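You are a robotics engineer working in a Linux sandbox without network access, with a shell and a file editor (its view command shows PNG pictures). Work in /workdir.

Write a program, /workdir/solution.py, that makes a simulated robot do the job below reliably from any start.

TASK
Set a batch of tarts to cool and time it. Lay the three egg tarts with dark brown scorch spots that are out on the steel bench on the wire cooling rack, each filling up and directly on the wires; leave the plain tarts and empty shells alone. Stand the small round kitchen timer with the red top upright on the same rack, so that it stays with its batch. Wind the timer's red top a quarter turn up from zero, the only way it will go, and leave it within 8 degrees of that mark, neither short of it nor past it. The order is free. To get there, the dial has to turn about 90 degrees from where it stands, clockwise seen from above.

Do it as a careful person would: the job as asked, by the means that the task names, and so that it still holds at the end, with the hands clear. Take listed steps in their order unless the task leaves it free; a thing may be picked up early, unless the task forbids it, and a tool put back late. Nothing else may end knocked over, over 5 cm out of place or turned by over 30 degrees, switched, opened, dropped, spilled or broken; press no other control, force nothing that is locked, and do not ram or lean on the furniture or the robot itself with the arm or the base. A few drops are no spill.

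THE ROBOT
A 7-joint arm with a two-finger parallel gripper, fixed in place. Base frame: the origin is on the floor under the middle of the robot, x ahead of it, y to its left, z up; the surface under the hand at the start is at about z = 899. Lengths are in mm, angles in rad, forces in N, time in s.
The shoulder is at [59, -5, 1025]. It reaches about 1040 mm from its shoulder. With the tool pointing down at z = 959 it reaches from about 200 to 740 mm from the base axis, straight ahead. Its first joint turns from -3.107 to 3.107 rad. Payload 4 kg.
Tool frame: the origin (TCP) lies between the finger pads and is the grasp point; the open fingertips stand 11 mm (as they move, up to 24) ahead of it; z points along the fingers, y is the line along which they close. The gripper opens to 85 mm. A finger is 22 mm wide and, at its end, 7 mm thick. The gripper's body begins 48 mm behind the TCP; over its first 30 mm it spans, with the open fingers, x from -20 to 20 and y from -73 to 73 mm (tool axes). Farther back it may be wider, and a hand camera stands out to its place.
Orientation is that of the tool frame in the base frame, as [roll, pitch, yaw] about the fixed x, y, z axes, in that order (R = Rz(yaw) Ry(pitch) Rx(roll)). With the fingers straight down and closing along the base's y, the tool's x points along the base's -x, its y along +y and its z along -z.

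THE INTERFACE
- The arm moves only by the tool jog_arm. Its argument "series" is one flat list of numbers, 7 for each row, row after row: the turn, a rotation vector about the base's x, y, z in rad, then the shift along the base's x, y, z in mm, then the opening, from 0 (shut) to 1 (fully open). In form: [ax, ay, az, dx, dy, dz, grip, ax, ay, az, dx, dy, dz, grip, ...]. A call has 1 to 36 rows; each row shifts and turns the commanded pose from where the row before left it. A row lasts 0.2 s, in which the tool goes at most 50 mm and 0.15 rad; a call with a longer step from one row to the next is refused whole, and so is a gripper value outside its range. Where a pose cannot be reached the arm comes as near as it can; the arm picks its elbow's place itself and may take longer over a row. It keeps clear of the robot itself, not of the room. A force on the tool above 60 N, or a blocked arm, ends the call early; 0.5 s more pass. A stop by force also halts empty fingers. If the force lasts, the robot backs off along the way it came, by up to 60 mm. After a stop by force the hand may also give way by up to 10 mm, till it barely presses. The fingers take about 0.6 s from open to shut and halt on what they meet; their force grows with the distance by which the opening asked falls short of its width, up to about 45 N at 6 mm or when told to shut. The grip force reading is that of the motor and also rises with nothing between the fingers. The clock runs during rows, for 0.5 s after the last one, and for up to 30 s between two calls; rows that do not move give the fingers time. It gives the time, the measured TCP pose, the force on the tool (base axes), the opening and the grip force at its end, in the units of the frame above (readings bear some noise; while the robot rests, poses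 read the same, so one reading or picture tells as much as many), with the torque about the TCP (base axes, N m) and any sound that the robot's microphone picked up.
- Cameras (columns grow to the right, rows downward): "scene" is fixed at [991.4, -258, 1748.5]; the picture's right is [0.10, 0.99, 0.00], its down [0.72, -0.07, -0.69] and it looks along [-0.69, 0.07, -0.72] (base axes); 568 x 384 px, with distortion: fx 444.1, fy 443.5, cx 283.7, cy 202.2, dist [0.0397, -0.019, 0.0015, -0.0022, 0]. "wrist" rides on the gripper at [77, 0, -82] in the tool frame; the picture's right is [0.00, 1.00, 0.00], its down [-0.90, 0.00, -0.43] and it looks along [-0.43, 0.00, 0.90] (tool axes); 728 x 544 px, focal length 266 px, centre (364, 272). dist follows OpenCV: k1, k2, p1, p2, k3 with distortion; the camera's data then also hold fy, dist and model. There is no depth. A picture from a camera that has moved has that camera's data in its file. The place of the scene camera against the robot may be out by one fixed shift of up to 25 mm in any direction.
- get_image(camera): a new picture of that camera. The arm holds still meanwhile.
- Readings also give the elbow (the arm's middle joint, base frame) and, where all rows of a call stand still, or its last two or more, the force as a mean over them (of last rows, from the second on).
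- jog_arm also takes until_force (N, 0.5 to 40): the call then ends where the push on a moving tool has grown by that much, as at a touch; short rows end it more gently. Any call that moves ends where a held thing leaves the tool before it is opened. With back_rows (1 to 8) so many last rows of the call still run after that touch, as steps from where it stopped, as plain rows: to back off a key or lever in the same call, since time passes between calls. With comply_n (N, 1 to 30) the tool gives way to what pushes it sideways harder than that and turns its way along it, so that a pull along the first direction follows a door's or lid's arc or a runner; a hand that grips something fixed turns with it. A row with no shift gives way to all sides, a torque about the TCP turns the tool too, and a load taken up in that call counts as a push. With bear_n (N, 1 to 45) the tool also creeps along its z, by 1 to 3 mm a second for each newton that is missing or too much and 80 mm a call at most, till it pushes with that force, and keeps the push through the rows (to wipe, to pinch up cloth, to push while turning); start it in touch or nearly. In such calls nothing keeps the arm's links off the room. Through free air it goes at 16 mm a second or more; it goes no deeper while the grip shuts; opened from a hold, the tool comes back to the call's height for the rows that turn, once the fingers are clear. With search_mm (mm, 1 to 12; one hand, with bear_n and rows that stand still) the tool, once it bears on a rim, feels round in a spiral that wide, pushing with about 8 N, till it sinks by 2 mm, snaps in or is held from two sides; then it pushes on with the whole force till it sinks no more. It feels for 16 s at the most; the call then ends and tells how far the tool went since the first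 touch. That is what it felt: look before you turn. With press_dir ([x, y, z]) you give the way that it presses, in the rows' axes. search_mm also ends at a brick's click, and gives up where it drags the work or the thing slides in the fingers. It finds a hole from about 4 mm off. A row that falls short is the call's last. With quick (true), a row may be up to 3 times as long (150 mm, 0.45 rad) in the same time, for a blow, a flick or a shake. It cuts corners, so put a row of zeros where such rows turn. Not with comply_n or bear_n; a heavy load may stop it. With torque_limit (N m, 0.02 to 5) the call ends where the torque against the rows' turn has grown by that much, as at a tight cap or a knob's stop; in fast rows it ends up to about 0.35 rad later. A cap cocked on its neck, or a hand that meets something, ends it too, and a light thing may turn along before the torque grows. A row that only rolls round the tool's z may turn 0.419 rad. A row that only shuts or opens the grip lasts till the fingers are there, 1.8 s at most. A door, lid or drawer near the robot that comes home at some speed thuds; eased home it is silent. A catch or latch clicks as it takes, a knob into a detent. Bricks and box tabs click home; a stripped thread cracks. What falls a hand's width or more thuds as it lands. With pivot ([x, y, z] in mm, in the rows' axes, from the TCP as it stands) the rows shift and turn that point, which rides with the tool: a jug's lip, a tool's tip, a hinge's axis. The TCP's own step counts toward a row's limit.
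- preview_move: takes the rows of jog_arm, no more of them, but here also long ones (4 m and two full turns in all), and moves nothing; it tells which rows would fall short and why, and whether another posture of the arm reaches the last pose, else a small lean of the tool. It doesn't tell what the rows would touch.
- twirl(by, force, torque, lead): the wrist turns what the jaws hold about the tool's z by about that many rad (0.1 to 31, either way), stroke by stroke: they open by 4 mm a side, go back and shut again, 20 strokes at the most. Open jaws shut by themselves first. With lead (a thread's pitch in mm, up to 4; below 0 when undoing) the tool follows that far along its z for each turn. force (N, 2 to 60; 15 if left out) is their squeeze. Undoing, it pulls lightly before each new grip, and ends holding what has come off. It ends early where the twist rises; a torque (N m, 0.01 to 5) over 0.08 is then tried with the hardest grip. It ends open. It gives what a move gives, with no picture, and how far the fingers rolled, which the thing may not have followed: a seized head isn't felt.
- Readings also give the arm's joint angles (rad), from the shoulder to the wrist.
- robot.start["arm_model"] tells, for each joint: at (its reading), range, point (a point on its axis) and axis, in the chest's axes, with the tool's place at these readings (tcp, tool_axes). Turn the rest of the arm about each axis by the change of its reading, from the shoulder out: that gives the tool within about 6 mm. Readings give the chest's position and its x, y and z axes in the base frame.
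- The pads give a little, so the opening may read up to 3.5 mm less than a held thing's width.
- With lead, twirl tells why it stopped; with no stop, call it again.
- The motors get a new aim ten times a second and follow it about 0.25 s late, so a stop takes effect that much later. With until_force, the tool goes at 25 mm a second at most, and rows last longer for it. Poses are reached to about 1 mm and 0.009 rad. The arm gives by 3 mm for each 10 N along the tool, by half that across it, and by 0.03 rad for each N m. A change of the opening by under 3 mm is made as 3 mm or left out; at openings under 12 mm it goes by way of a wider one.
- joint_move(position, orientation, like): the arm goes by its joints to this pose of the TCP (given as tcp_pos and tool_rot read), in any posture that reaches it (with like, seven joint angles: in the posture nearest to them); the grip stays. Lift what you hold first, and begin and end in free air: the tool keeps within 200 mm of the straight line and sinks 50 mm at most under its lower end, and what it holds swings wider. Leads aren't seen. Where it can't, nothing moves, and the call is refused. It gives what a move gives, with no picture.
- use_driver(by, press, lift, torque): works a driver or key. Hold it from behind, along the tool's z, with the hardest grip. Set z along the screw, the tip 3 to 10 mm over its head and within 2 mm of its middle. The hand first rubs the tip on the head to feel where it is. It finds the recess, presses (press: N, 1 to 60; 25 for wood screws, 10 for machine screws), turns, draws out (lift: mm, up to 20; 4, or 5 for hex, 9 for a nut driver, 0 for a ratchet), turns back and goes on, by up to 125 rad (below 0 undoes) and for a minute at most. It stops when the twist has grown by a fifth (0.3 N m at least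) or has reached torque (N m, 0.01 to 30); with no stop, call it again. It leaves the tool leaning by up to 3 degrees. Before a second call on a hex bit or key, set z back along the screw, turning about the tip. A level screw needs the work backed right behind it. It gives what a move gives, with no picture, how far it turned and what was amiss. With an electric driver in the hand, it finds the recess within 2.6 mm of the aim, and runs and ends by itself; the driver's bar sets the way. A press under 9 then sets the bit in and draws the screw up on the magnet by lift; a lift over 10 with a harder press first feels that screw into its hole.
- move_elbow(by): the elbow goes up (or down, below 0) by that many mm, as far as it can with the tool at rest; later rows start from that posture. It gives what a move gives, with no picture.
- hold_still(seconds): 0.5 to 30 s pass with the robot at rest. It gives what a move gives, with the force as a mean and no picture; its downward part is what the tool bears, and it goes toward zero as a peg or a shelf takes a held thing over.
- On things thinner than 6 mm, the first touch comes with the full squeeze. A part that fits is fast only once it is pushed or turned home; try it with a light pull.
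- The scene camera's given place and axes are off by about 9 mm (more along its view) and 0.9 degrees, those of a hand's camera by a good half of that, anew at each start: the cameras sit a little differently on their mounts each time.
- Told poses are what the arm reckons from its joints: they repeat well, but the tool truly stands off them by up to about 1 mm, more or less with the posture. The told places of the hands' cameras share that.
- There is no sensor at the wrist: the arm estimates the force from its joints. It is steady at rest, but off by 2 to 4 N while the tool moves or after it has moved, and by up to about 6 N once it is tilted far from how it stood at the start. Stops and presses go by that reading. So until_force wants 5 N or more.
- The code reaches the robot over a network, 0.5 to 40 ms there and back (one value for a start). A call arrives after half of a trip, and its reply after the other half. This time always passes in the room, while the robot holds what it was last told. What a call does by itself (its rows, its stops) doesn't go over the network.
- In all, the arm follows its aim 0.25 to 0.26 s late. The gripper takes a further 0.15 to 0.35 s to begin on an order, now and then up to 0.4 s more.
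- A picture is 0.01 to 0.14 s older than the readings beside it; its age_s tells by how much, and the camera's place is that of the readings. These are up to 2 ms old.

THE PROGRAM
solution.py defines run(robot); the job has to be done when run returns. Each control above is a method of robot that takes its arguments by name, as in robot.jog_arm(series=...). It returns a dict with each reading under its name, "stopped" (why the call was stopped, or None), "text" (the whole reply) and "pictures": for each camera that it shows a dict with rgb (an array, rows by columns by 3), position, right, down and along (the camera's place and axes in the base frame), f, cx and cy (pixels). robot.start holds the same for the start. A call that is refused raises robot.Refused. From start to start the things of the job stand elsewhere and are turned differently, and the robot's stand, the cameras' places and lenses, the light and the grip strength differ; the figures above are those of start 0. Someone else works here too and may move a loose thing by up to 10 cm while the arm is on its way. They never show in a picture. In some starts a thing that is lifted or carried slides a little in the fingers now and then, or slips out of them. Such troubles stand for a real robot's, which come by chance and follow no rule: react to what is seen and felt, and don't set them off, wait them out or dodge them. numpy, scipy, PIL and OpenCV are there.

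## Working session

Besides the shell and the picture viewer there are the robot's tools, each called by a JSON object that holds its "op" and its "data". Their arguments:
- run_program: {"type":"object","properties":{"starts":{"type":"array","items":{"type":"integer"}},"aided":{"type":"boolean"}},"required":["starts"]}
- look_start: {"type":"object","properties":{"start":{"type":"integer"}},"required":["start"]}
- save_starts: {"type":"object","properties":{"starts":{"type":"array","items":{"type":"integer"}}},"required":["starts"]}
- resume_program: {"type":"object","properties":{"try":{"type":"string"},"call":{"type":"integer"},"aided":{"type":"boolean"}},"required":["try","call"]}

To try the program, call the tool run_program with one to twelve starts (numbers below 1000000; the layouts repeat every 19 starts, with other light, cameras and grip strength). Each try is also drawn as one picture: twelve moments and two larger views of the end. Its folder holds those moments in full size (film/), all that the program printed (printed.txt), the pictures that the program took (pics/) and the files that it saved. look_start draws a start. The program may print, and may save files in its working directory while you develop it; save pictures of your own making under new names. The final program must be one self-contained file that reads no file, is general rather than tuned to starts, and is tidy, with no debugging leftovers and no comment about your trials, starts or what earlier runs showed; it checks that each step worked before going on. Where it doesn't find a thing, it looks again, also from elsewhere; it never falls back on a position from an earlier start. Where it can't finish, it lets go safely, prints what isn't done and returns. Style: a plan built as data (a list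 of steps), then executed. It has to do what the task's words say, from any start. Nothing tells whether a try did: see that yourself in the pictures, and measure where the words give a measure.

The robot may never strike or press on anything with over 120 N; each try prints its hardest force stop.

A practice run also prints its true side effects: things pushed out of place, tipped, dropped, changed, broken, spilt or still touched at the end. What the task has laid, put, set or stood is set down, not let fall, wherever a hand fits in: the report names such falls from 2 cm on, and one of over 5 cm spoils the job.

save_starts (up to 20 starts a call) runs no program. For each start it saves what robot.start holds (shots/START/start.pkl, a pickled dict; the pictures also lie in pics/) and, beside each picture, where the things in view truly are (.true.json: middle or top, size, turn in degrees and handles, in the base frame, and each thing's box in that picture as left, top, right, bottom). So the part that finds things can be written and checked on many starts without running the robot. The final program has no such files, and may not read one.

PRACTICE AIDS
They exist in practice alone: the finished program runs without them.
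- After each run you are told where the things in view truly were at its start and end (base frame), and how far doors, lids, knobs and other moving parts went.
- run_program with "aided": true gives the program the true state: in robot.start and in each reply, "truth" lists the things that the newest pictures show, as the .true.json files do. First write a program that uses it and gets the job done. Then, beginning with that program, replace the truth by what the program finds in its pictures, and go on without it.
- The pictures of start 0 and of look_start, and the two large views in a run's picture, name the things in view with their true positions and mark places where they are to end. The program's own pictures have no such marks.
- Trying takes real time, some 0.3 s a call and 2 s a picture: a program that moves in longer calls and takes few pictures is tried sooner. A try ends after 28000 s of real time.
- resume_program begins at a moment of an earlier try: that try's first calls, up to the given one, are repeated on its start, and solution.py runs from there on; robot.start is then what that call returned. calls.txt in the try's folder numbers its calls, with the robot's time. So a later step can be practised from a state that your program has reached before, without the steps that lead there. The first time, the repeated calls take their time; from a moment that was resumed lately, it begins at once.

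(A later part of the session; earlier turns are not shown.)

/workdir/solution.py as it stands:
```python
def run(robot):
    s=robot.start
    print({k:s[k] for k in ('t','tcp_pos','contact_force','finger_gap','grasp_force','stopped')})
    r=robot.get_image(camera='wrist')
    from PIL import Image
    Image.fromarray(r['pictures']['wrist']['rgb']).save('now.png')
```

```bash
cd /workdir && cat dev/build.sh && dev/build.sh && cat dev/p0_head.py dev/p2_move.py
```

```text
#!/bin/bash
cd /workdir; cat dev/p0_head.py dev/p1_vision.py dev/p2_move.py dev/p3_job.py > solution.py
[ "$1" = dbg ] && cat dev/dbg.py >> solution.py
python3 -c "import ast;ast.parse(open('solution.py').read())"; wc -l solution.py
1176 solution.py
"""Sets three scorched egg tarts and a kitchen timer on the cooling rack and winds the timer.

Lengths are in mm, angles in rad unless a name says degrees. Everything is found with the wrist
camera, whose mount is first calibrated against the robot's own fingers.
"""
import itertools
from dataclasses import dataclass

import cv2
import numpy as np
from scipy import ndimage, optimize
from scipy.spatial.transform import Rotation

UP = np.array([0.0, 0.0, 1.0])

# The robot.
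SHOULDER = np.array([60.0, 0.0, 1025.0])
UPPER_ARM, FOREARM = 421.0, 314.0
TOOL_LENGTH = 310.0            # wrist centre to TCP
OPEN = 85.0
NOMINAL_BENCH = 899.0          # good to about 1 cm; the camera refines it

# Outline of an open finger pad as the hand camera sees it: (start, end, outward direction), tool frame.
PAD_EDGES = [
    ((10.7, 43.0, 8.5), (10.7, 48.0, 8.5), (0, 0, 1)),
    ((4.7, 42.6, 11.5), (-5.3, 42.6, 11.5), (0, -1, 0)),
    ((-11.3, 42.6, 4.0), (-11.3, 42.6, -9.0), (0, -1, 0)),
    ((-11.3, 42.6, -10.0), (-11.3, 42.6, -23.0), (0, -1, 0)),
    ((-11.3, 43.2, -25.2), (-11.3, 45.5, -25.2), (0, 0, -1)),
    ((7.7, 54.7, -3.0), (7.7, 54.7, -19.0), (0, 1, 0)),
]

# Levels of saturation: glare makes a thing pale, and only a strong colour stands out against wood.
PALE, PLAIN, STRONG = 0.11, 0.17, 0.33

# The rack.
RACK_HALF = np.array([200.0, 130.0])
RACK_HEIGHT = 18.0

# Places on the rack (along, across), mostly on its far half, which never overhangs the bench.
SLOTS = {
    "tart": [(-118, 55), (118, 55), (-62, -45), (62, -45), (0, -55), (-135, -40), (135, -40)],
    "timer": [(0, 52), (-40, 58), (40, 58)],
}
CARRY_LIFTS = (38.0, 60.0, 92.0)   # foot of a carried thing over the bench: the lowest that is clear

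# The timer's dial, in degrees.
QUARTER_TURN, ALLOWED_MISS = 90.0, 8.0
DIAL_AIM = QUARTER_TURN + 1.5      # the clockwork runs back by a tenth of a degree each second
DIAL_TOLERANCE = 4.5               # a reading farther off the aim is corrected
DIAL_RUN_BACK = 1.5                # between a reading and the end of the next stroke
DIAL_PLAY, DIAL_SLIP = 1.2, 0.025  # what a stroke loses to the pads and to the body: fixed, and per degree
BEARINGS = np.arange(0, 360, 0.5)
SIDE_HEIGHTS = np.arange(24.0, 47.6, 0.75)


@dataclass(frozen=True)
class Kind:
    """Shape of a round thing; heights count from its foot."""
    name: str
    radius: float
    height: float
    rings: tuple               # (radius, height) of the circles that span its coloured part
    face: float                # height at which the coloured part is widest
    grasp: float               # height of the TCP when holding it
    opening: float             # opening that holds it; a tart is soft and gets only about 2 N

    def shape(self):
        """Points round its coloured part."""
        circle = np.array([heading(angle) for angle in np.linspace(0, 2 * np.pi, 120, endpoint=False)])
        return np.vstack([radius * circle + height * UP for radius, height in self.rings])


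TART = Kind("tart", 36.5, 31.0, ((33.1, 27.8), (35.8, 24.8), (34.2, 19.3)), 25.0, 24.0, 63.0)
TIMER = Kind("timer", 31.0, 61.0, ((30.5, 49.0), (28.5, 55.3), (19.3, 61.4)), 52.0, 36.0, 50.0)

# A tart that lies on its side: the lean of its axis, and the height of its middle.
TIPPED_LEAN, TIPPED_MIDDLE = np.radians(60), 26.5


def heading(angle):
    return np.array([np.cos(angle), np.sin(angle), 0.0])


def azimuth(point):
    return np.arctan2(point[1] - SHOULDER[1], point[0] - SHOULDER[0])


def wrap(angle):
    return (angle + np.pi) % (2 * np.pi) - np.pi


def flat_distance(a, b):
    return np.linalg.norm((np.asarray(a) - b)[..., :2], axis=-1)


def tool_axes(yaw, tilt=0.0):
    """Fingers down with the camera on the side of yaw, then swung out that way by tilt."""
    x = np.cos(tilt) * heading(yaw) + np.sin(tilt) * UP
    z = np.sin(tilt) * heading(yaw) - np.cos(tilt) * UP
    return np.column_stack([x, np.cross(z, x), z])


def hand_boxes(gap):
    """The gripper as boxes (low corner, high corner) in the tool frame."""
    half, ahead = gap / 2, min(13.0, 0.33 * (OPEN - gap))
    boxes = [((-20, -36, -78), (20, 36, -48))]
    for side in (-1, 1):
        boxes.append(((-11, side * half, ahead - 28), (11, side * (half + 11), ahead + 11)))
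        boxes.append(((-17, side * (half - 6), ahead - 40), (17, side * (half + 28), ahead - 26)))
        boxes.append(((-20, side * 20, -72), (20, side * 73, ahead - 40)))
    return np.array(boxes, float)


def box_points(box, counts=(2, 2, 2)):
    return np.array(list(itertools.product(*(np.linspace(a, b, n) for a, b, n in zip(*box, counts)))))


# ---------------------------------------------------------------------------------------------
# Moving
# ---------------------------------------------------------------------------------------------

class Trouble(Exception):
    """A step did not work out this time."""


@dataclass
class Pose:
    position: np.ndarray
    yaw: float
    tilt: float = 0.0

    @property
    def axes(self):
        return tool_axes(self.yaw, self.tilt)

    @property
    def twist(self):
        """Yaw against the arm's own direction; the last joint cannot pass half a turn of it."""
        return wrap(self.yaw - azimuth(self.position))

    def shifted(self, by):
        return Pose(self.position + by, self.yaw, self.tilt)

    def backed(self, distance):
        return self.shifted(-distance * self.axes[:, 2])

    def strain(self):
        """How far the wrist would lie outside its comfortable range, or be so straight that it flips."""
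        tool = self.axes[:, 2]
        wrist = self.position - TOOL_LENGTH * tool - SHOULDER
        reach, out, bearing = np.linalg.norm(wrist), np.linalg.norm(wrist[:2]), np.arctan2(wrist[1], wrist[0])
        cosine = (FOREARM ** 2 + reach ** 2 - UPPER_ARM ** 2) / (2 * FOREARM * reach)
        slope = np.arctan2(wrist[2], out) - np.arccos(np.clip(cosine, -1, 1))
        bent_down = tool @ (np.sin(slope) * heading(bearing) - np.cos(slope) * UP)
        bend = np.hypot(max(bent_down, 0.0), tool @ heading(bearing + np.pi / 2))
        return max(0.0, reach - 705, 250 - out, 60 * (0.3 - bend))


def around_base(angle, radius, z, twist, tilt):
    position = np.append(SHOULDER[:2], z) + radius * heading(angle)
    return Pose(position, angle + twist, tilt)


def polar(pose):
    return np.array([azimuth(pose.position), flat_distance(pose.position, SHOULDER), pose.position[2],
                     pose.twist, pose.tilt])


class Arm:
    """The robot's controls, in terms of poses."""

    def __init__(self, robot):
        self.robot, self.opening = robot, OPEN
        self.read(robot.start)

    def read(self, reply):
        self.tcp = np.array(reply["tcp_pos"], float)
        self.axes = Rotation.from_euler("xyz", reply["tool_rot"]).as_matrix()
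        self.gap, self.squeeze = reply["finger_gap"], reply["grasp_force"]
        self.joints, self.clock = np.array(reply["joint angles"], float), reply["t"]
        return reply["stopped"]

    @property
    def pose(self):
        yaw = np.arctan2(self.axes[0, 1], -self.axes[1, 1])
        return Pose(self.tcp, yaw, np.arcsin(np.clip(self.axes[2, 0], -1, 1)))

    def jog(self, rows, **options):
        """Runs rows of turn and shift. Returns why they were stopped, or None."""
        for first in range(0, len(rows), 36):
            series = [float(v) for row in rows[first:first + 36] for v in (*row, self.opening / OPEN)]
            stopped = self.read(self.robot.jog_arm(series=series, **options))
            if stopped:
                return stopped
        return None

    def try_path(self, poses, step, **options):
        rows, position, axes = [], self.tcp, self.axes
        for pose in poses:
            turn, shift = Rotation.from_matrix(pose.axes @ axes.T).as_rotvec(), pose.position - position
            count = int(max(np.linalg.norm(shift) / step, np.linalg.norm(turn) * 300 / step)) + 1
            rows += [np.concatenate([turn, shift]) / count] * count
            position, axes = pose.position, pose.axes
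        return self.jog(rows, **options)

    def follow(self, poses, step=40.0, **options):
        stopped = self.try_path(poses, step, **options)
        if stopped:
            raise Trouble(stopped)
        if np.linalg.norm(self.tcp - poses[-1].position) > 15:
            raise Trouble("the arm fell short of its goal")

    def feel(self, poses, force):
        """Follows poses slowly and gives up at a touch. The force is a rough estimate, so it tries twice."""
        if self.try_path(poses, 5.0, until_force=force):
            self.follow(poses[-1:], 4.0, until_force=force)

    def travel(self, goal, safe_z):
        """Takes the empty hand to a pose; longer ways go high and close round the base."""
        stops = [polar(self.pose), polar(goal)]
        if flat_distance(self.tcp, goal.position) > 160:
            stops[1:1] = [np.array([a, min(r, 500), max(z, safe_z), *rest]) for a, r, z, *rest in stops]
        path = []
        for start, end in zip(stops, stops[1:]):
            count = int(np.abs((end - start) * [500, 1, 1, 300, 300]).max() / 30) + 1
            path += [around_base(*values) for values in np.linspace(start, end, count + 1)[1:]]
        self.follow(path, step=44.0)

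    def unfold(self, goal):
        """Goes to a pose high over the bench in a plain elbow-up posture."""
        if abs(goal.position[2] - self.tcp[2]) > 10:
            self.follow([self.pose.shifted((goal.position[2] - self.tcp[2]) * UP)])
        posture = [azimuth(goal.position), 0.3, 0.0, 1.3, 0.0, 1.5, goal.twist]
        try:
            self.read(self.robot.joint_move(
                position=goal.position.tolist(), like=[float(q) for q in posture],
                orientation=Rotation.from_matrix(goal.axes).as_euler("xyz").tolist()))
        except self.robot.Refused:
            self.travel(goal, goal.position[2])

    def relax(self):
        """High over the bench: takes the elbow back up if it has wandered to one side."""
        if abs(self.joints[2]) > 0.6:
            self.unfold(self.pose)

    def unflip(self, safe_z):
        """Turns back a wrist that has flipped. That takes least room with the hand stretched out."""
        if self.joints[5] < 0:
            self.try_path([self.pose.shifted(max(0.0, safe_z - 150 - self.tcp[2]) * UP),
                           around_base(azimuth(self.tcp), 620, safe_z, 0.0, 1.13)], 40.0)
            self.unfold(self.pose)
            self.follow([around_base(azimuth(self.tcp), 450, safe_z - 100, 0.0, 0.0)])

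    def grip(self, opening):
        self.opening = opening
        self.jog([np.zeros(6)])
        self.settle()

    def settle(self, rows=1):
        """Waits till the fingers rest for so many rows, and tells whether they did at once.

        On a soft thing they may hunt for their opening, which stops a call or draws it out."""
        for attempt in range(16):
            began = self.clock
            if not self.jog([np.zeros(6)] * rows) and self.clock - began < 0.2 * rows + 0.75:
                return attempt == 0
        raise Trouble("the fingers do not come to rest")

    def lift_off(self):
        """Lifts a thing by a few millimetres, till the fingers stay quiet under its weight."""
        for _ in range(3):
            stopped = self.jog([np.array([0, 0, 0, 0, 0, 3.5])])
            if self.settle(rows=10) and not stopped:
                return
        raise Trouble("the hold is not steady")


# ---------------------------------------------------------------------------------------------
# Keeping clear
# ---------------------------------------------------------------------------------------------

def hand_points(gap):
    """Points on the gripper, its camera and the wrist, in the tool frame."""
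    boxes = list(hand_boxes(gap)) + [((62, -48, -112), (92, 48, -75)), ((-40, -40, -170), (40, 40, -80))]
    return np.vstack([box_points(box, (3, 3, 3)) for box in boxes])


def clearance(points, posts):
    """Least distance between points and upright cylinders given as rows of x, y, top, radius."""
    if not len(posts):
        return np.inf
    sideways = flat_distance(points[:, None], posts[:, :3]) - posts[:, 3]
    return float(np.maximum(sideways, points[:, None, 2] - posts[:, 2]).min())


def crowding(room, wanted):
    """Cost of having less room than wanted."""
    return 0.25 * max(0.0, wanted - room) ** 2
```

```bash
cd /workdir && cat dev/p3_job.py; cat dev/dbg.py
```

```text
# ---------------------------------------------------------------------------------------------
# The job
# ---------------------------------------------------------------------------------------------

@dataclass(eq=False)
class Thing:
    kind: Kind
    foot: np.ndarray
    seen_from: float           # distance of the camera


class Job:
    """What is known about the bench, and the steps that change it."""

    def __init__(self, robot):
        self.arm = Arm(robot)
        self.mount = None
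        self.bench, self.bench_weight = NOMINAL_BENCH, 0.01
        self.rack = None
        self.inward = None         # direction from the bench's front to its back
        self.open_depth = None     # up to this depth nothing tall stands on the bench
        self.things = []
        self.held = None           # the kind of thing that the hand carries
        self.hang = 0.0            # height of the TCP over that thing's foot
        self.lost_at = None        # where a thing was last had, if it has not been seen standing since
        self.rack_doubts, self.vain_surveys = 0, 0
        self.scale_at_zero = None
        self.dial = 0.0

    # What is where ---------------------------------------------------------------------------

    def snap(self):
        picture = self.arm.robot.get_image(camera="wrist")["pictures"]["wrist"]
        mount = np.zeros(3) if self.mount is None else self.mount
        return View(picture, self.arm.tcp, self.arm.axes, self.arm.gap, mount)

    def look(self):
        view = self.snap()
        self.note(view)
        return view

    def support(self, point):
        """Height of what a thing at this place stands on."""
        return self.bench + RACK_HEIGHT * (self.rack is not None and self.rack.margin(point) > 0)

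    def identify(self, view, kind, foot):
        """The thing that a round patch shows, or None if it is not one of the job's."""
        foot, quality = fit_outline(view, kind, foot, 15.0)
        ray = foot + kind.face * UP - view.origin
        distance, rise = np.linalg.norm(ray), foot[2] - self.support(foot)
        known = any(t.kind is kind and flat_distance(t.foot, foot) < 15 for t in self.things)
        least_quality, least_scorch = (0.6, 0.003) if known else (0.78, 0.012)
        if quality < least_quality or abs(rise) > 18 + 0.03 * distance or flat_distance(foot, SHOULDER) > 920:
            return None
        if kind is TART and scorched_share(view, foot) < least_scorch:
            return None
        if distance > 300:
            return Thing(kind, foot - ray * rise / ray[2], distance)
        if quality > 0.9 and abs(self.rack.margin(foot)) > kind.radius:
            weight = (150 / distance) ** 4
            self.bench_weight += weight
            self.bench += rise * weight / self.bench_weight
            self.rack.centre[2] = self.bench + RACK_HEIGHT
        return Thing(kind, foot, distance)

    def note(self, view):
        """Brings the list of things up to date with a picture."""
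        for kind in (TART, TIMER):
            mask = colour_mask(view, kind, PALE)
            for thing in [t for t in self.things if t.kind is kind]:
                disc = level_grid(thing.foot, 20, 4.0, thing.foot[2] + kind.face)
                if view.at(view.free, disc).min() > 0.5 and view.at(mask, disc).mean() < 0.5:
                    self.things.remove(thing)
            for foot in round_patches(view, kind, self.bench + RACK_HEIGHT / 2):
                new = self.identify(view, kind, foot)
                if new is None:
                    continue
                same = [t for t in self.things
                        if t.kind is kind and (kind is TIMER or flat_distance(t.foot, new.foot) < 50)]
                seen_closer = [t for t in same if t.seen_from < 0.7 * new.seen_from]
                if not any(flat_distance(t.foot, new.foot) < 12 for t in seen_closer):
                    self.things = [t for t in self.things if t not in same] + [new]

    def in_place(self, thing):
        if abs(thing.foot[2] - self.rack.centre[2]) > 9:
            return False
        if thing.kind is TIMER:
            return any(flat_distance(thing.foot, self.rack.point(*slot)) < 30 for slot in SLOTS["timer"])
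        return self.rack.margin(thing.foot) > thing.kind.radius + 12

    def missing(self, kind):
        """How many things of a kind the rack still lacks."""
        return (3 if kind is TART else 1) - sum(t.kind is kind and self.in_place(t) for t in self.things)

    def waiting(self, kind):
        """The things of a kind that are still to be fetched, nearest to the rack first."""
        things = [t for t in self.things if t.kind is kind and not self.in_place(t)]
        return sorted(things, key=self.distance_to_rack)[:max(0, self.missing(kind))]

    def distance_to_rack(self, thing):
        return flat_distance(thing.foot, self.rack.centre)

    def all_found(self):
        return self.rack is not None and all(len(self.waiting(k)) >= self.missing(k) for k in (TART, TIMER))

    def posts(self, but=None):
        return np.array([[*t.foot[:2], t.foot[2] + t.kind.height, t.kind.radius]
                         for t in self.things if t is not but]).reshape(-1, 4)

    def go(self, pose):
        self.arm.unflip(self.bench + 400)
        self.arm.travel(pose, self.bench + 180)

    def sweep(self, degrees, radius=430, height=300, twist=90):
        """Pictures from an arc round the base."""
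        poses = [around_base(angle, radius, self.bench + height, np.radians(twist), 0.2)
                 for angle in np.radians(degrees)]
        if self.mount is None:
            self.arm.unfold(poses[0])
        views = []
        for pose in poses:
            self.go(pose)
            views.append(self.snap())
        if self.mount is None:
            self.mount = calibrate_mount(views)
            for view in views:
                view.set_mount(self.mount)
        return views

    def survey(self):
        """Sweeps the camera over the bench; sweeps again from elsewhere if something is missing."""
        views = []
        for arc in [(np.arange(55, -96, -30),), (np.arange(-110, 71, 30), 480, 240, -90)]:
            views += self.sweep(*arc)
            rack = find_rack(views, np.array([250, -100, self.bench + RACK_HEIGHT]), 660, self.rack)
            if rack is None:
                continue
            self.rack = rack
            if self.inward is None:
                self.inward = bench_direction(views, self.rack)
                self.open_depth = self.rack.centre @ heading(self.inward) + 150
            for view in views:
                self.note(view)
            if self.all_found():
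                return
        self.vain_surveys += 1
        raise Trouble("not everything was found")

    def inspect_rack(self):
        """Looks down on the rack and on what stands on it."""
        self.go(Pose(self.rack.centre + 275 * UP, self.rack.yaw))
        self.arm.relax()
        views = [self.snap()]
        if find_rack(views, self.rack.centre, 360, self.rack) is not self.rack:    # glare may fool one picture
            views += self.sweep(np.degrees(azimuth(self.rack.centre)) + np.array([-15, 15, 40]))
            rack = find_rack(views, self.rack.centre, 400, self.rack)
            if rack is None:
                return self.survey()
            self.rack = rack
        for view in views:
            self.note(view)

    # Choosing poses --------------------------------------------------------------------------

    def choose_grasp(self, thing, view=None):
        """The most upright grasp that is in reach and clear of neighbours and of the bench's back."""
        posts = self.posts(but=thing)
        if view is not None:
            clutter = clutter_points(view, thing.foot, self.bench)
            clutter = clutter[flat_distance(clutter, thing.foot) > thing.kind.radius + 16]
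            posts = np.vstack([posts, *[(x, y, self.bench + 30, 0) for x, y, _ in clutter]])
        depth_limit = max(self.open_depth, thing.foot @ heading(self.inward) + 22)
        hand, options = hand_points(OPEN), []
        for swing, lean in itertools.product(range(-90, 91, 15), (0, 15, 25, 35, 45)):
            pose = Pose(thing.foot + thing.kind.grasp * UP, self.inward + np.radians(swing), np.radians(lean))
            if abs(pose.twist) > 2.4:
                continue
            points = np.vstack([hand @ pose.axes.T + pose.backed(d).position for d in (0, 25)])
            low = points[points[:, 2] < self.bench + 100]
            on_wires = (self.rack.margin(low) > -6) & (low[:, 2] < self.rack.centre[2] + 2)
            cost = (0.1 * lean + 0.05 * abs(swing) + 5 * max(pose.strain(), pose.backed(150).strain())
                    + crowding(clearance(low, posts), 15) + 40 * on_wires.any()
                    + max(0.0, (points @ heading(self.inward)).max() - depth_limit))
            options.append((cost, pose))
        return min(options, key=lambda option: option[0])[1]

    def carry_path(self, kind, stops):
        """Poses that carry the held thing along straight legs, low where it can; and their cost."""
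        start, end = stops[0], stops[-1]
        corners = np.array([stop.position for stop in stops])
        run = np.concatenate([[0], np.cumsum(flat_distance(corners[1:], corners[:-1]))])
        turn = wrap(end.yaw - self.inward) - wrap(start.yaw - self.inward)
        rim = np.array([kind.radius * heading(a) - self.hang * UP for a in np.arange(16) * np.pi / 8])
        hand, posts, poses, lifts, cost = hand_points(self.arm.gap), self.posts(), [], [], 0.01 * run[-1]
        for share in np.linspace(0, 1, int(max(run[-1], 300 * abs(turn)) / 22) + 2):
            x, y = (np.interp(share * run[-1], run, corners[:, k]) for k in (0, 1))
            pose = Pose(np.array([x, y, self.bench + self.hang]), start.yaw + share * turn, end.tilt)
            points = np.vstack([hand @ pose.axes.T, rim]) + pose.position
            clear = [lift for lift in CARRY_LIFTS[:-1] if clearance(points + lift * UP, posts) > 10]
            lifts.append(min(clear, default=CARRY_LIFTS[-1]))
            poses.append(pose)
        lifts = ndimage.maximum_filter1d(lifts, 3)
        poses = [pose.shifted(lift * UP) for pose, lift in zip(poses, lifts)]
        return cost + 0.1 * (lifts - CARRY_LIFTS[0]).sum() + 2 * max(p.strain() for p in poses), poses

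    def choose_way(self, kind, tilt):
        """The carry to the best free place on the rack, and the pose that sets the thing down."""
        here, hand, posts, landings = self.arm.pose, hand_points(OPEN), self.posts(), []
        for along, across in SLOTS[kind.name]:
            foot, options = self.rack.point(along, across), []
            room = clearance(foot[None], posts) - kind.radius
            for swing in range(-90, 91, 15):
                pose = Pose(foot + self.hang * UP, azimuth(foot) + np.radians(swing), tilt)
                options.append((0.03 * abs(swing) + 5 * pose.strain() + crowding(room, 25)
                                + crowding(clearance(hand @ pose.axes.T + pose.position, posts), 14)
                                + (8 * (across < 0) if kind is TART else 0.2 * abs(along)), pose))
            landings += sorted(options, key=lambda option: option[0])[:2]
        detours = [[]] + [[Pose(self.rack.point(a, b), 0)] for a in (-150, -40, 40, 150) for b in (-40, 130)]
        ways = []
        for cost, landing in sorted(landings, key=lambda option: option[0])[:5]:
            for detour in detours:
                extra, path = self.carry_path(kind, [here, *detour, landing])
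                ways.append((cost + extra, path, landing))
        return min(ways, key=lambda way: way[0])[1:]

    # Fetching --------------------------------------------------------------------------------

    def nearest(self, kind, point):
        things = [t for t in self.things if t.kind is kind and flat_distance(t.foot, point) < 130]
        if not things:
            raise Trouble(f"the {kind.name} is no longer there")
        return min(things, key=lambda t: flat_distance(t.foot, point))

    def sight(self, kind, point):
        """Takes a picture and returns it with the thing that it shows nearest to a point."""
        before = list(self.things)
        view = self.look()
        thing = self.nearest(kind, point)
        if thing in before and self.identify(view, kind, thing.foot) is None:
            self.things.remove(thing)
            raise Trouble(f"the {kind.name} cannot be made out")
        return view, thing

    def line_up(self, thing):
        """Brings the open hand before a thing, following it if it has moved. Returns the grasp."""
        for _ in range(4):
            self.go(self.choose_grasp(thing).backed(150))
            view, seen = self.sight(thing.kind, thing.foot)
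            if flat_distance(seen.foot, thing.foot) < 40:
                thing, grasp = seen, self.choose_grasp(seen, view)
                if abs(wrap(grasp.yaw - self.arm.pose.yaw)) + abs(grasp.tilt - self.arm.pose.tilt) > 0.1:
                    self.go(grasp.backed(150))
                self.arm.follow([grasp.backed(65)], step=25)
                view, seen = self.sight(thing.kind, thing.foot)
                if flat_distance(seen.foot, thing.foot) < 10:
                    height = max(seen.foot[2], self.bench - 1) + seen.kind.grasp
                    return seen, Pose(np.append(seen.foot[:2], height), grasp.yaw, grasp.tilt)
                self.arm.follow([grasp.backed(150)])
            thing = seen
        raise Trouble(f"the {thing.kind.name} does not stay put")

    def close_on(self, kind):
        self.arm.grip(kind.opening)
        self.check_hold(kind)

    def holds(self, kind):
        """Whether a thing is between the fingers. A tart's light squeeze may need the camera's word."""
        if kind is TIMER:
            return abs(self.arm.gap - 2 * kind.radius) < 5
        if self.arm.squeeze > 1.0:
            return True
        view = self.snap()
        return view.at(colour_mask(view, kind, PALE), level_grid(view.tcp, 14, 4.0, view.tcp[2])).mean() > 0.8

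    def check_hold(self, kind):
        if not self.holds(kind):
            self.held, self.lost_at = None, self.arm.tcp
            raise Trouble(f"the {kind.name} is not between the fingers")

    def carry(self, kind, poses, step):
        """Follows poses with a thing in the fingers; goes on after a slide if the hold has lasted."""
        for _ in range(5):
            stopped = self.arm.try_path(poses, step)
            if stopped:
                self.arm.settle()
            self.check_hold(kind)
            if not stopped or "left the tool" not in stopped:
                break
            passed = np.argmin([np.linalg.norm(pose.position - self.arm.tcp) for pose in poses])
            poses = poses[min(passed + 1, len(poses) - 1):]
        if np.linalg.norm(poses[-1].position - self.arm.tcp) > 8:
            raise Trouble(stopped or "the arm fell short of its goal")

    def pick_up(self, thing):
        """Grasps and lifts a thing. Returns the grasp, whose tilt the hand has to keep."""
        thing, grasp = self.line_up(thing)
        kind = thing.kind
        self.arm.follow([grasp.backed(45)], step=10)
        self.arm.feel([grasp], 6.0)
        foot, quality = fit_outline(self.snap(), kind, thing.foot, 3.0)
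        if quality < 0.15 or flat_distance(foot, thing.foot) > 7:
            raise Trouble(f"the {kind.name} has moved")
        self.close_on(kind)
        self.held, self.hang = kind, self.arm.tcp[2] - self.support(thing.foot)
        self.things.remove(thing)
        rise = max(15.0, self.bench + CARRY_LIFTS[0] - self.support(thing.foot))
        self.arm.lift_off()
        self.check_hold(kind)
        if kind is TIMER:      # tall enough to stand under a knob or handle, so it is drawn out first
            self.arm.feel([grasp.shifted(4 * UP).backed((rise - 4) / np.cos(grasp.tilt))], 10.0)
            self.check_hold(kind)
        else:
            self.carry(kind, [grasp.shifted(rise * UP)], 8.0)
        return grasp

    def set_down(self, pose):
        """Lowers the held thing till it stands, lets go and lifts the hand off."""
        self.arm.try_path([pose.shifted(-2 * UP)], 4.0, until_force=6.0)
        if self.arm.tcp[2] > pose.position[2] + 4:
            self.arm.try_path([pose.shifted(-2 * UP)], 3.0, until_force=8.0)
        self.held = None
        self.arm.grip(OPEN)
        self.arm.follow([self.arm.pose.shifted(85 * UP)], step=15)

    def carry_to_rack(self, kind, grasp):
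        """Takes the held thing over its place on the rack, or puts it back if the rack is elsewhere."""
        path, landing = self.choose_way(kind, grasp.tilt)
        self.carry(kind, path, 30.0)
        if self.rack_doubts < 2 and rack_has_moved(self.snap(), self.rack):
            self.rack_doubts += 1
            self.carry(kind, path[::-1], 30.0)
            self.recover()
            self.inspect_rack()
            raise Trouble("the rack has moved")
        return landing

    def look_round(self, place):
        """Looks at a place from three sides."""
        foot = np.append(place[:2], self.support(place))
        above = self.choose_grasp(Thing(TART, foot, 0.0)).backed(150)
        views = []
        for along, across in ((-90, -20), (0, -90), (90, -20)):
            pose = above.shifted(along * heading(self.inward + np.pi / 2) + across * heading(self.inward))
            self.go(min((pose.shifted(-d * heading(azimuth(foot))) for d in (0, 40, 80)), key=Pose.strain))
            views.append(self.look())
        return views

    def right_tart(self, middle, yaw):
        """Nudges the upper rim of a tart that lies on its side, so that it rocks back onto its base."""
        foot = middle - TIPPED_MIDDLE * UP
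        hand = self.choose_grasp(Thing(TART, foot, 0.0))
        start, end = (Pose(foot + 52 * UP + out * heading(yaw), hand.yaw, hand.tilt).backed(24)
                      for out in (32, -16))
        self.go(start.backed(90))
        self.arm.grip(0.0)
        self.arm.follow([start.backed(30)], step=15)
        self.arm.feel([start], 7.0)
        self.arm.feel([end], 7.0)
        self.arm.follow([end.backed(90)], step=15)
        self.arm.grip(OPEN)

    def search(self):
        """Finds what is unaccounted for: round the place where it was lost, else on the whole bench."""
        place, self.lost_at = self.lost_at, None
        for _ in range(0 if place is None else 4):
            views = self.look_round(place)
            tipped = find_tipped_tart(views, place, self.support)
            if tipped is None:
                break
            place = tipped[0]
            self.things = [t for t in self.things if flat_distance(t.foot, place) > 40]
            self.right_tart(*tipped)
        if not self.all_found() and self.vain_surveys < 3:
            self.survey()

    def fetch(self, kind):
        """Puts one more thing of a kind on the rack and checks that it is there."""
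        something_lost = self.lost_at is not None and not self.all_found()
        if self.missing(kind) > 0 and (something_lost or not self.waiting(kind)):
            self.search()
        if self.missing(kind) <= 0:
            return
        if not self.waiting(kind):
            raise Trouble(f"the {kind.name} was not found")
        lacking, thing = self.missing(kind), self.waiting(kind)[0]
        self.lost_at = thing.foot
        landing = self.carry_to_rack(kind, self.pick_up(thing))
        self.lost_at = landing.position
        self.set_down(landing)
        self.inspect_rack()
        if self.missing(kind) >= lacking:
            raise Trouble(f"the {kind.name} is not on the rack as it should be")
        self.lost_at = None

    def recover(self):
        """Sets down whatever is held, frees the hand and looks at where it was."""
        if self.held is not None and self.holds(self.held):
            foot = np.append(self.arm.tcp[:2], self.support(self.arm.tcp))
            self.set_down(Pose(foot + self.hang * UP, self.arm.pose.yaw, self.arm.pose.tilt))
            self.lost_at = foot
        self.held = None
        self.arm.grip(OPEN)
        if self.rack is not None and self.arm.tcp[2] < self.bench + 145:
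            pose = self.arm.pose
            rise = self.bench + 150 - self.arm.tcp[2]
            over_rack = self.rack.margin(pose.position) > 0
            clear = pose.shifted(rise * UP) if over_rack else pose.backed(rise / np.cos(pose.tilt))
            self.arm.try_path([clear], 15.0)
            self.look()

    # Winding ---------------------------------------------------------------------------------

    def timer(self):
        placed = [t for t in self.things if t.kind is TIMER and self.in_place(t)]
        if not placed:
            raise Trouble("the timer is not on the rack")
        return placed[0]

    def view_sides(self, twists):
        """Photographs the timer from some sides. Returns the reading of its side and its foot."""
        views, feet = [], []
        for twist in twists:
            foot = self.timer().foot
            side = azimuth(foot) + twist
            poses = [Pose(foot + out * heading(side) + 86 * UP, side, tilt)
                     for out, tilt in ((52, -0.12), (35, 0.0))]
            self.go(min(poses, key=Pose.strain))
            view = self.look()
            foot, quality = fit_outline(view, TIMER, self.timer().foot, 3.0)
            if quality > 0.6:
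                views.append(view)
                feet.append(foot)
        if len(feet) < len(twists) or np.ptp(feet, axis=0).max() > 6:
            raise Trouble("the timer was not seen steadily")
        return read_side(views, feet), np.mean(feet, axis=0)

    def view_all_round(self):
        side, foot = self.view_sides(np.radians([-144, -72, 0, 72, 144]))
        if side is None:
            raise Trouble("the timer's index line was not found")
        return side, foot

    def turn_dial(self, foot, degrees):
        """Turns the top clockwise, bearing down so that the body stays where it is."""
        angle = np.radians(degrees)
        grasp = Pose(foot + 57 * UP, azimuth(foot) + angle / 2)
        self.go(grasp.backed(35))
        self.arm.follow([grasp.backed(33)])
        seen, quality = fit_outline(self.snap(), TIMER, foot, 3.0)
        if quality < 0.4 or flat_distance(seen, foot) > 5:
            raise Trouble("the timer has moved")
        self.arm.feel([grasp], 8.0)
        self.close_on(TIMER)
        count = int(abs(angle) / 0.08) + 1
        self.arm.jog([np.zeros(6)] * 4, bear_n=18.0)
        self.arm.jog([np.array([0, 0, -angle / count, 0, 0, 0])] * count + [np.zeros(6)] * 2, bear_n=18.0)
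        self.arm.grip(OPEN)
        self.arm.follow([self.arm.pose.shifted(35 * UP)], step=12)

    def read_dial(self, side):
        turn, match = dial_turn(self.scale_at_zero, side)
        if match < 0.45:
            raise Trouble("the timer's scale cannot be read")
        self.dial = turn

    def wind(self):
        """Winds the timer, and corrects it till its scale reads a quarter turn."""
        side, foot = self.view_all_round()
        if self.scale_at_zero is None:
            self.scale_at_zero = side
        self.read_dial(side)
        for _ in range(4):
            if abs(self.dial - DIAL_AIM) <= DIAL_TOLERANCE:
                return
            miss = DIAL_AIM - max(0.0, self.dial - DIAL_RUN_BACK)
            self.turn_dial(foot, miss * (1 + DIAL_SLIP) + np.sign(miss) * DIAL_PLAY)
            twist = np.clip(wrap(np.radians(side[2]) - azimuth(foot)), -2.6, 2.6)
            side, foot = self.view_sides([twist])
            if side is None:
                side, foot = self.view_all_round()
            self.read_dial(side)
        if abs(self.dial - DIAL_AIM) > DIAL_TOLERANCE:
            raise Trouble(f"the dial stands at {self.dial:.0f} degrees")

    def left_undone(self):
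        if self.rack is None:
            return ["the rack was not found"]
        undone = [f"{self.missing(kind)} {kind.name}(s) not on the rack"
                  for kind in (TART, TIMER) if self.missing(kind) > 0]
        if abs(self.dial - QUARTER_TURN) > ALLOWED_MISS:
            undone.append(f"the timer's dial stands at {self.dial:.0f} degrees, not {QUARTER_TURN:.0f}")
        return undone


# ---------------------------------------------------------------------------------------------
# The plan
# ---------------------------------------------------------------------------------------------

@dataclass(frozen=True)
class Step:
    title: str
    action: object
    arguments: tuple = ()
    attempts: int = 4


def make_plan(job):
    """The steps that are left: the nearest things first, and the timer wound last, since it runs."""
    kinds = [t.kind for t in sorted(job.waiting(TART) + job.waiting(TIMER), key=job.distance_to_rack)]
    for kind in (TART, TIMER):
        kinds += [kind] * (job.missing(kind) - kinds.count(kind))
    return [Step(f"put a {kind.name} on the rack", job.fetch, (kind,)) for kind in kinds] + [
        Step("wind the timer", job.wind, attempts=3),
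        Step("check the rack with the hand clear", job.inspect_rack, attempts=2),
    ]


def execute(job, plan):
    for step in plan:
        for _ in range(step.attempts):
            try:
                step.action(*step.arguments)
                print(f"{step.title}: done")
                break
            except (Trouble, job.arm.robot.Refused) as trouble:
                print(f"{step.title}: {trouble}")
                try:
                    job.recover()
                except (Trouble, job.arm.robot.Refused) as worse:
                    print(f"freeing the hand: {worse}")


def run(robot):
    job = Job(robot)
    execute(job, [Step("find the rack, the tarts and the timer", job.survey, attempts=2)])
    for _ in range(3):
        if job.rack is None or not job.left_undone():
            break
        execute(job, make_plan(job))
    undone = job.left_undone()
    print("NOT DONE: " + "; ".join(undone) if undone else f"Done; the dial reads {job.dial:.0f} degrees.")

# ---- development instrumentation ----
import pickle as _pk, time as _tm
np.set_printoptions(precision=1, suppress=True, linewidth=170)
_LOG=[]; _CALLS=[]; _run=run; _TR=[None]
import builtins as _bi
_DF=[None]; _T=[0.0]
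def print(*a):
    if _DF[0] is None: _DF[0]=open('dbg.txt','w')
    _bi.print('%6.1f'%_T[0],*a,file=_DF[0]); _DF[0].flush()
    if not str(a[0]).startswith('   ') and not str(a[0]).endswith(': done'): _bi.print(*a)
def _fmt(x):
    if isinstance(x,Thing): return f"{x.kind.name}{x.foot}"
    if isinstance(x,Pose): return f"P{x.position} y{np.degrees(x.yaw):.0f} t{np.degrees(x.tilt):.0f} s{x.strain():.0f}"
    if isinstance(x,Rack): return f"R{x.centre} {np.degrees(x.yaw):.1f}"
    if isinstance(x,Kind): return x.name
    if isinstance(x,View): return 'V'
    if isinstance(x,np.ndarray): return str(x) if x.size<5 else 'A'
    if isinstance(x,(list,tuple)):
        if len(x)>5 and isinstance(x[0],Pose): return f"path{len(x)} zmax{max(p.position[2] for p in x)-min(p.position[2] for p in x):.0f}"
        return '('+', '.join(_fmt(v) for v in x[:6])+')'
    if isinstance(x,(float,np.floating)): return f"{x:.2f}"
    return str(x)
def _wrap(owner,name,extra=None,args=True):
    f=owner[name] if isinstance(owner,dict) else getattr(owner,name)
    def g(*a,**k):
        r=f(*a,**k); print('   .',name,_fmt([v for v in a if not isinstance(v,(Job,Arm))]) if args else '','->',_fmt(r),extra(a[0]) if extra else ''); return r
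    if isinstance(owner,dict): owner[name]=g
    else: setattr(owner,name,g)
for n in ('calibrate_mount','find_rack','bench_direction','dial_turn','read_side','rack_has_moved','find_tipped_tart'): _wrap(globals(),n,args=False)
for n in ('line_up','choose_way','turn_dial'): _wrap(Job,n,lambda j:f'bench {j.bench:.1f}')
for n in ('survey','inspect_rack'): _wrap(Job,n,lambda j:_fmt(j.things))
_wrap(Arm,'grip',lambda a:f'gap {a.gap} sq {a.squeeze} at {a.tcp}')
_fo=fit_outline
def fit_outline(v,k,f,h):
    r=_fo(v,k,f,h)
    if h<5: print('   . fit',k.name,r[0]-f,'q%.2f'%r[1])
    return r
_rd=Arm.read
def _read(self,reply):
    s=_rd(self,reply); self.t=_T[0]=reply['t']
    if s: print('   ! t',reply['t'],s[:60],self.tcp,reply['contact_force'],'gap',self.gap,'sq',self.squeeze)
    _CALLS.append({k:v for k,v in reply.items() if k not in ('pictures','arm_model')})
    for l in reply['text'].split('\n'):
        if 'short' in l or 'reach' in l or 'sound' in l or 'heard' in l: print('   ? ',l[:200], reply['joint angles'])
    return s
Arm.read=_read
_sn=Job.snap
def _snap(self):
    v=_sn(self); _LOG.append(dict(t=self.arm.t,p=v.tcp,R=v.tool,gap=v.gap,origin=v.told_origin,bench=self.bench,mount=self.mount)); return v
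Job.snap=_snap
def run(robot):
    t=_tm.process_time()
    try: _run(robot)
    finally:
        _pk.dump(_LOG,open('views.pkl','wb')); _pk.dump(_CALLS,open('calls.pkl','wb')); print('   . cpu %.0f s, pictures %d'%(_tm.process_time()-t,len(_LOG)))
        J=np.array([c['joint angles'] for c in _CALLS[3:]]); print('J |q3| %.2f |q5| %.2f q6 %.2f..%.2f |q7| %.2f q4 %.2f'%(abs(J[:,2]).max(),abs(J[:,4]).max(),J[:,5].min(),J[:,5].max(),abs(J[:,6]).max(),J[:,3].max()))
```

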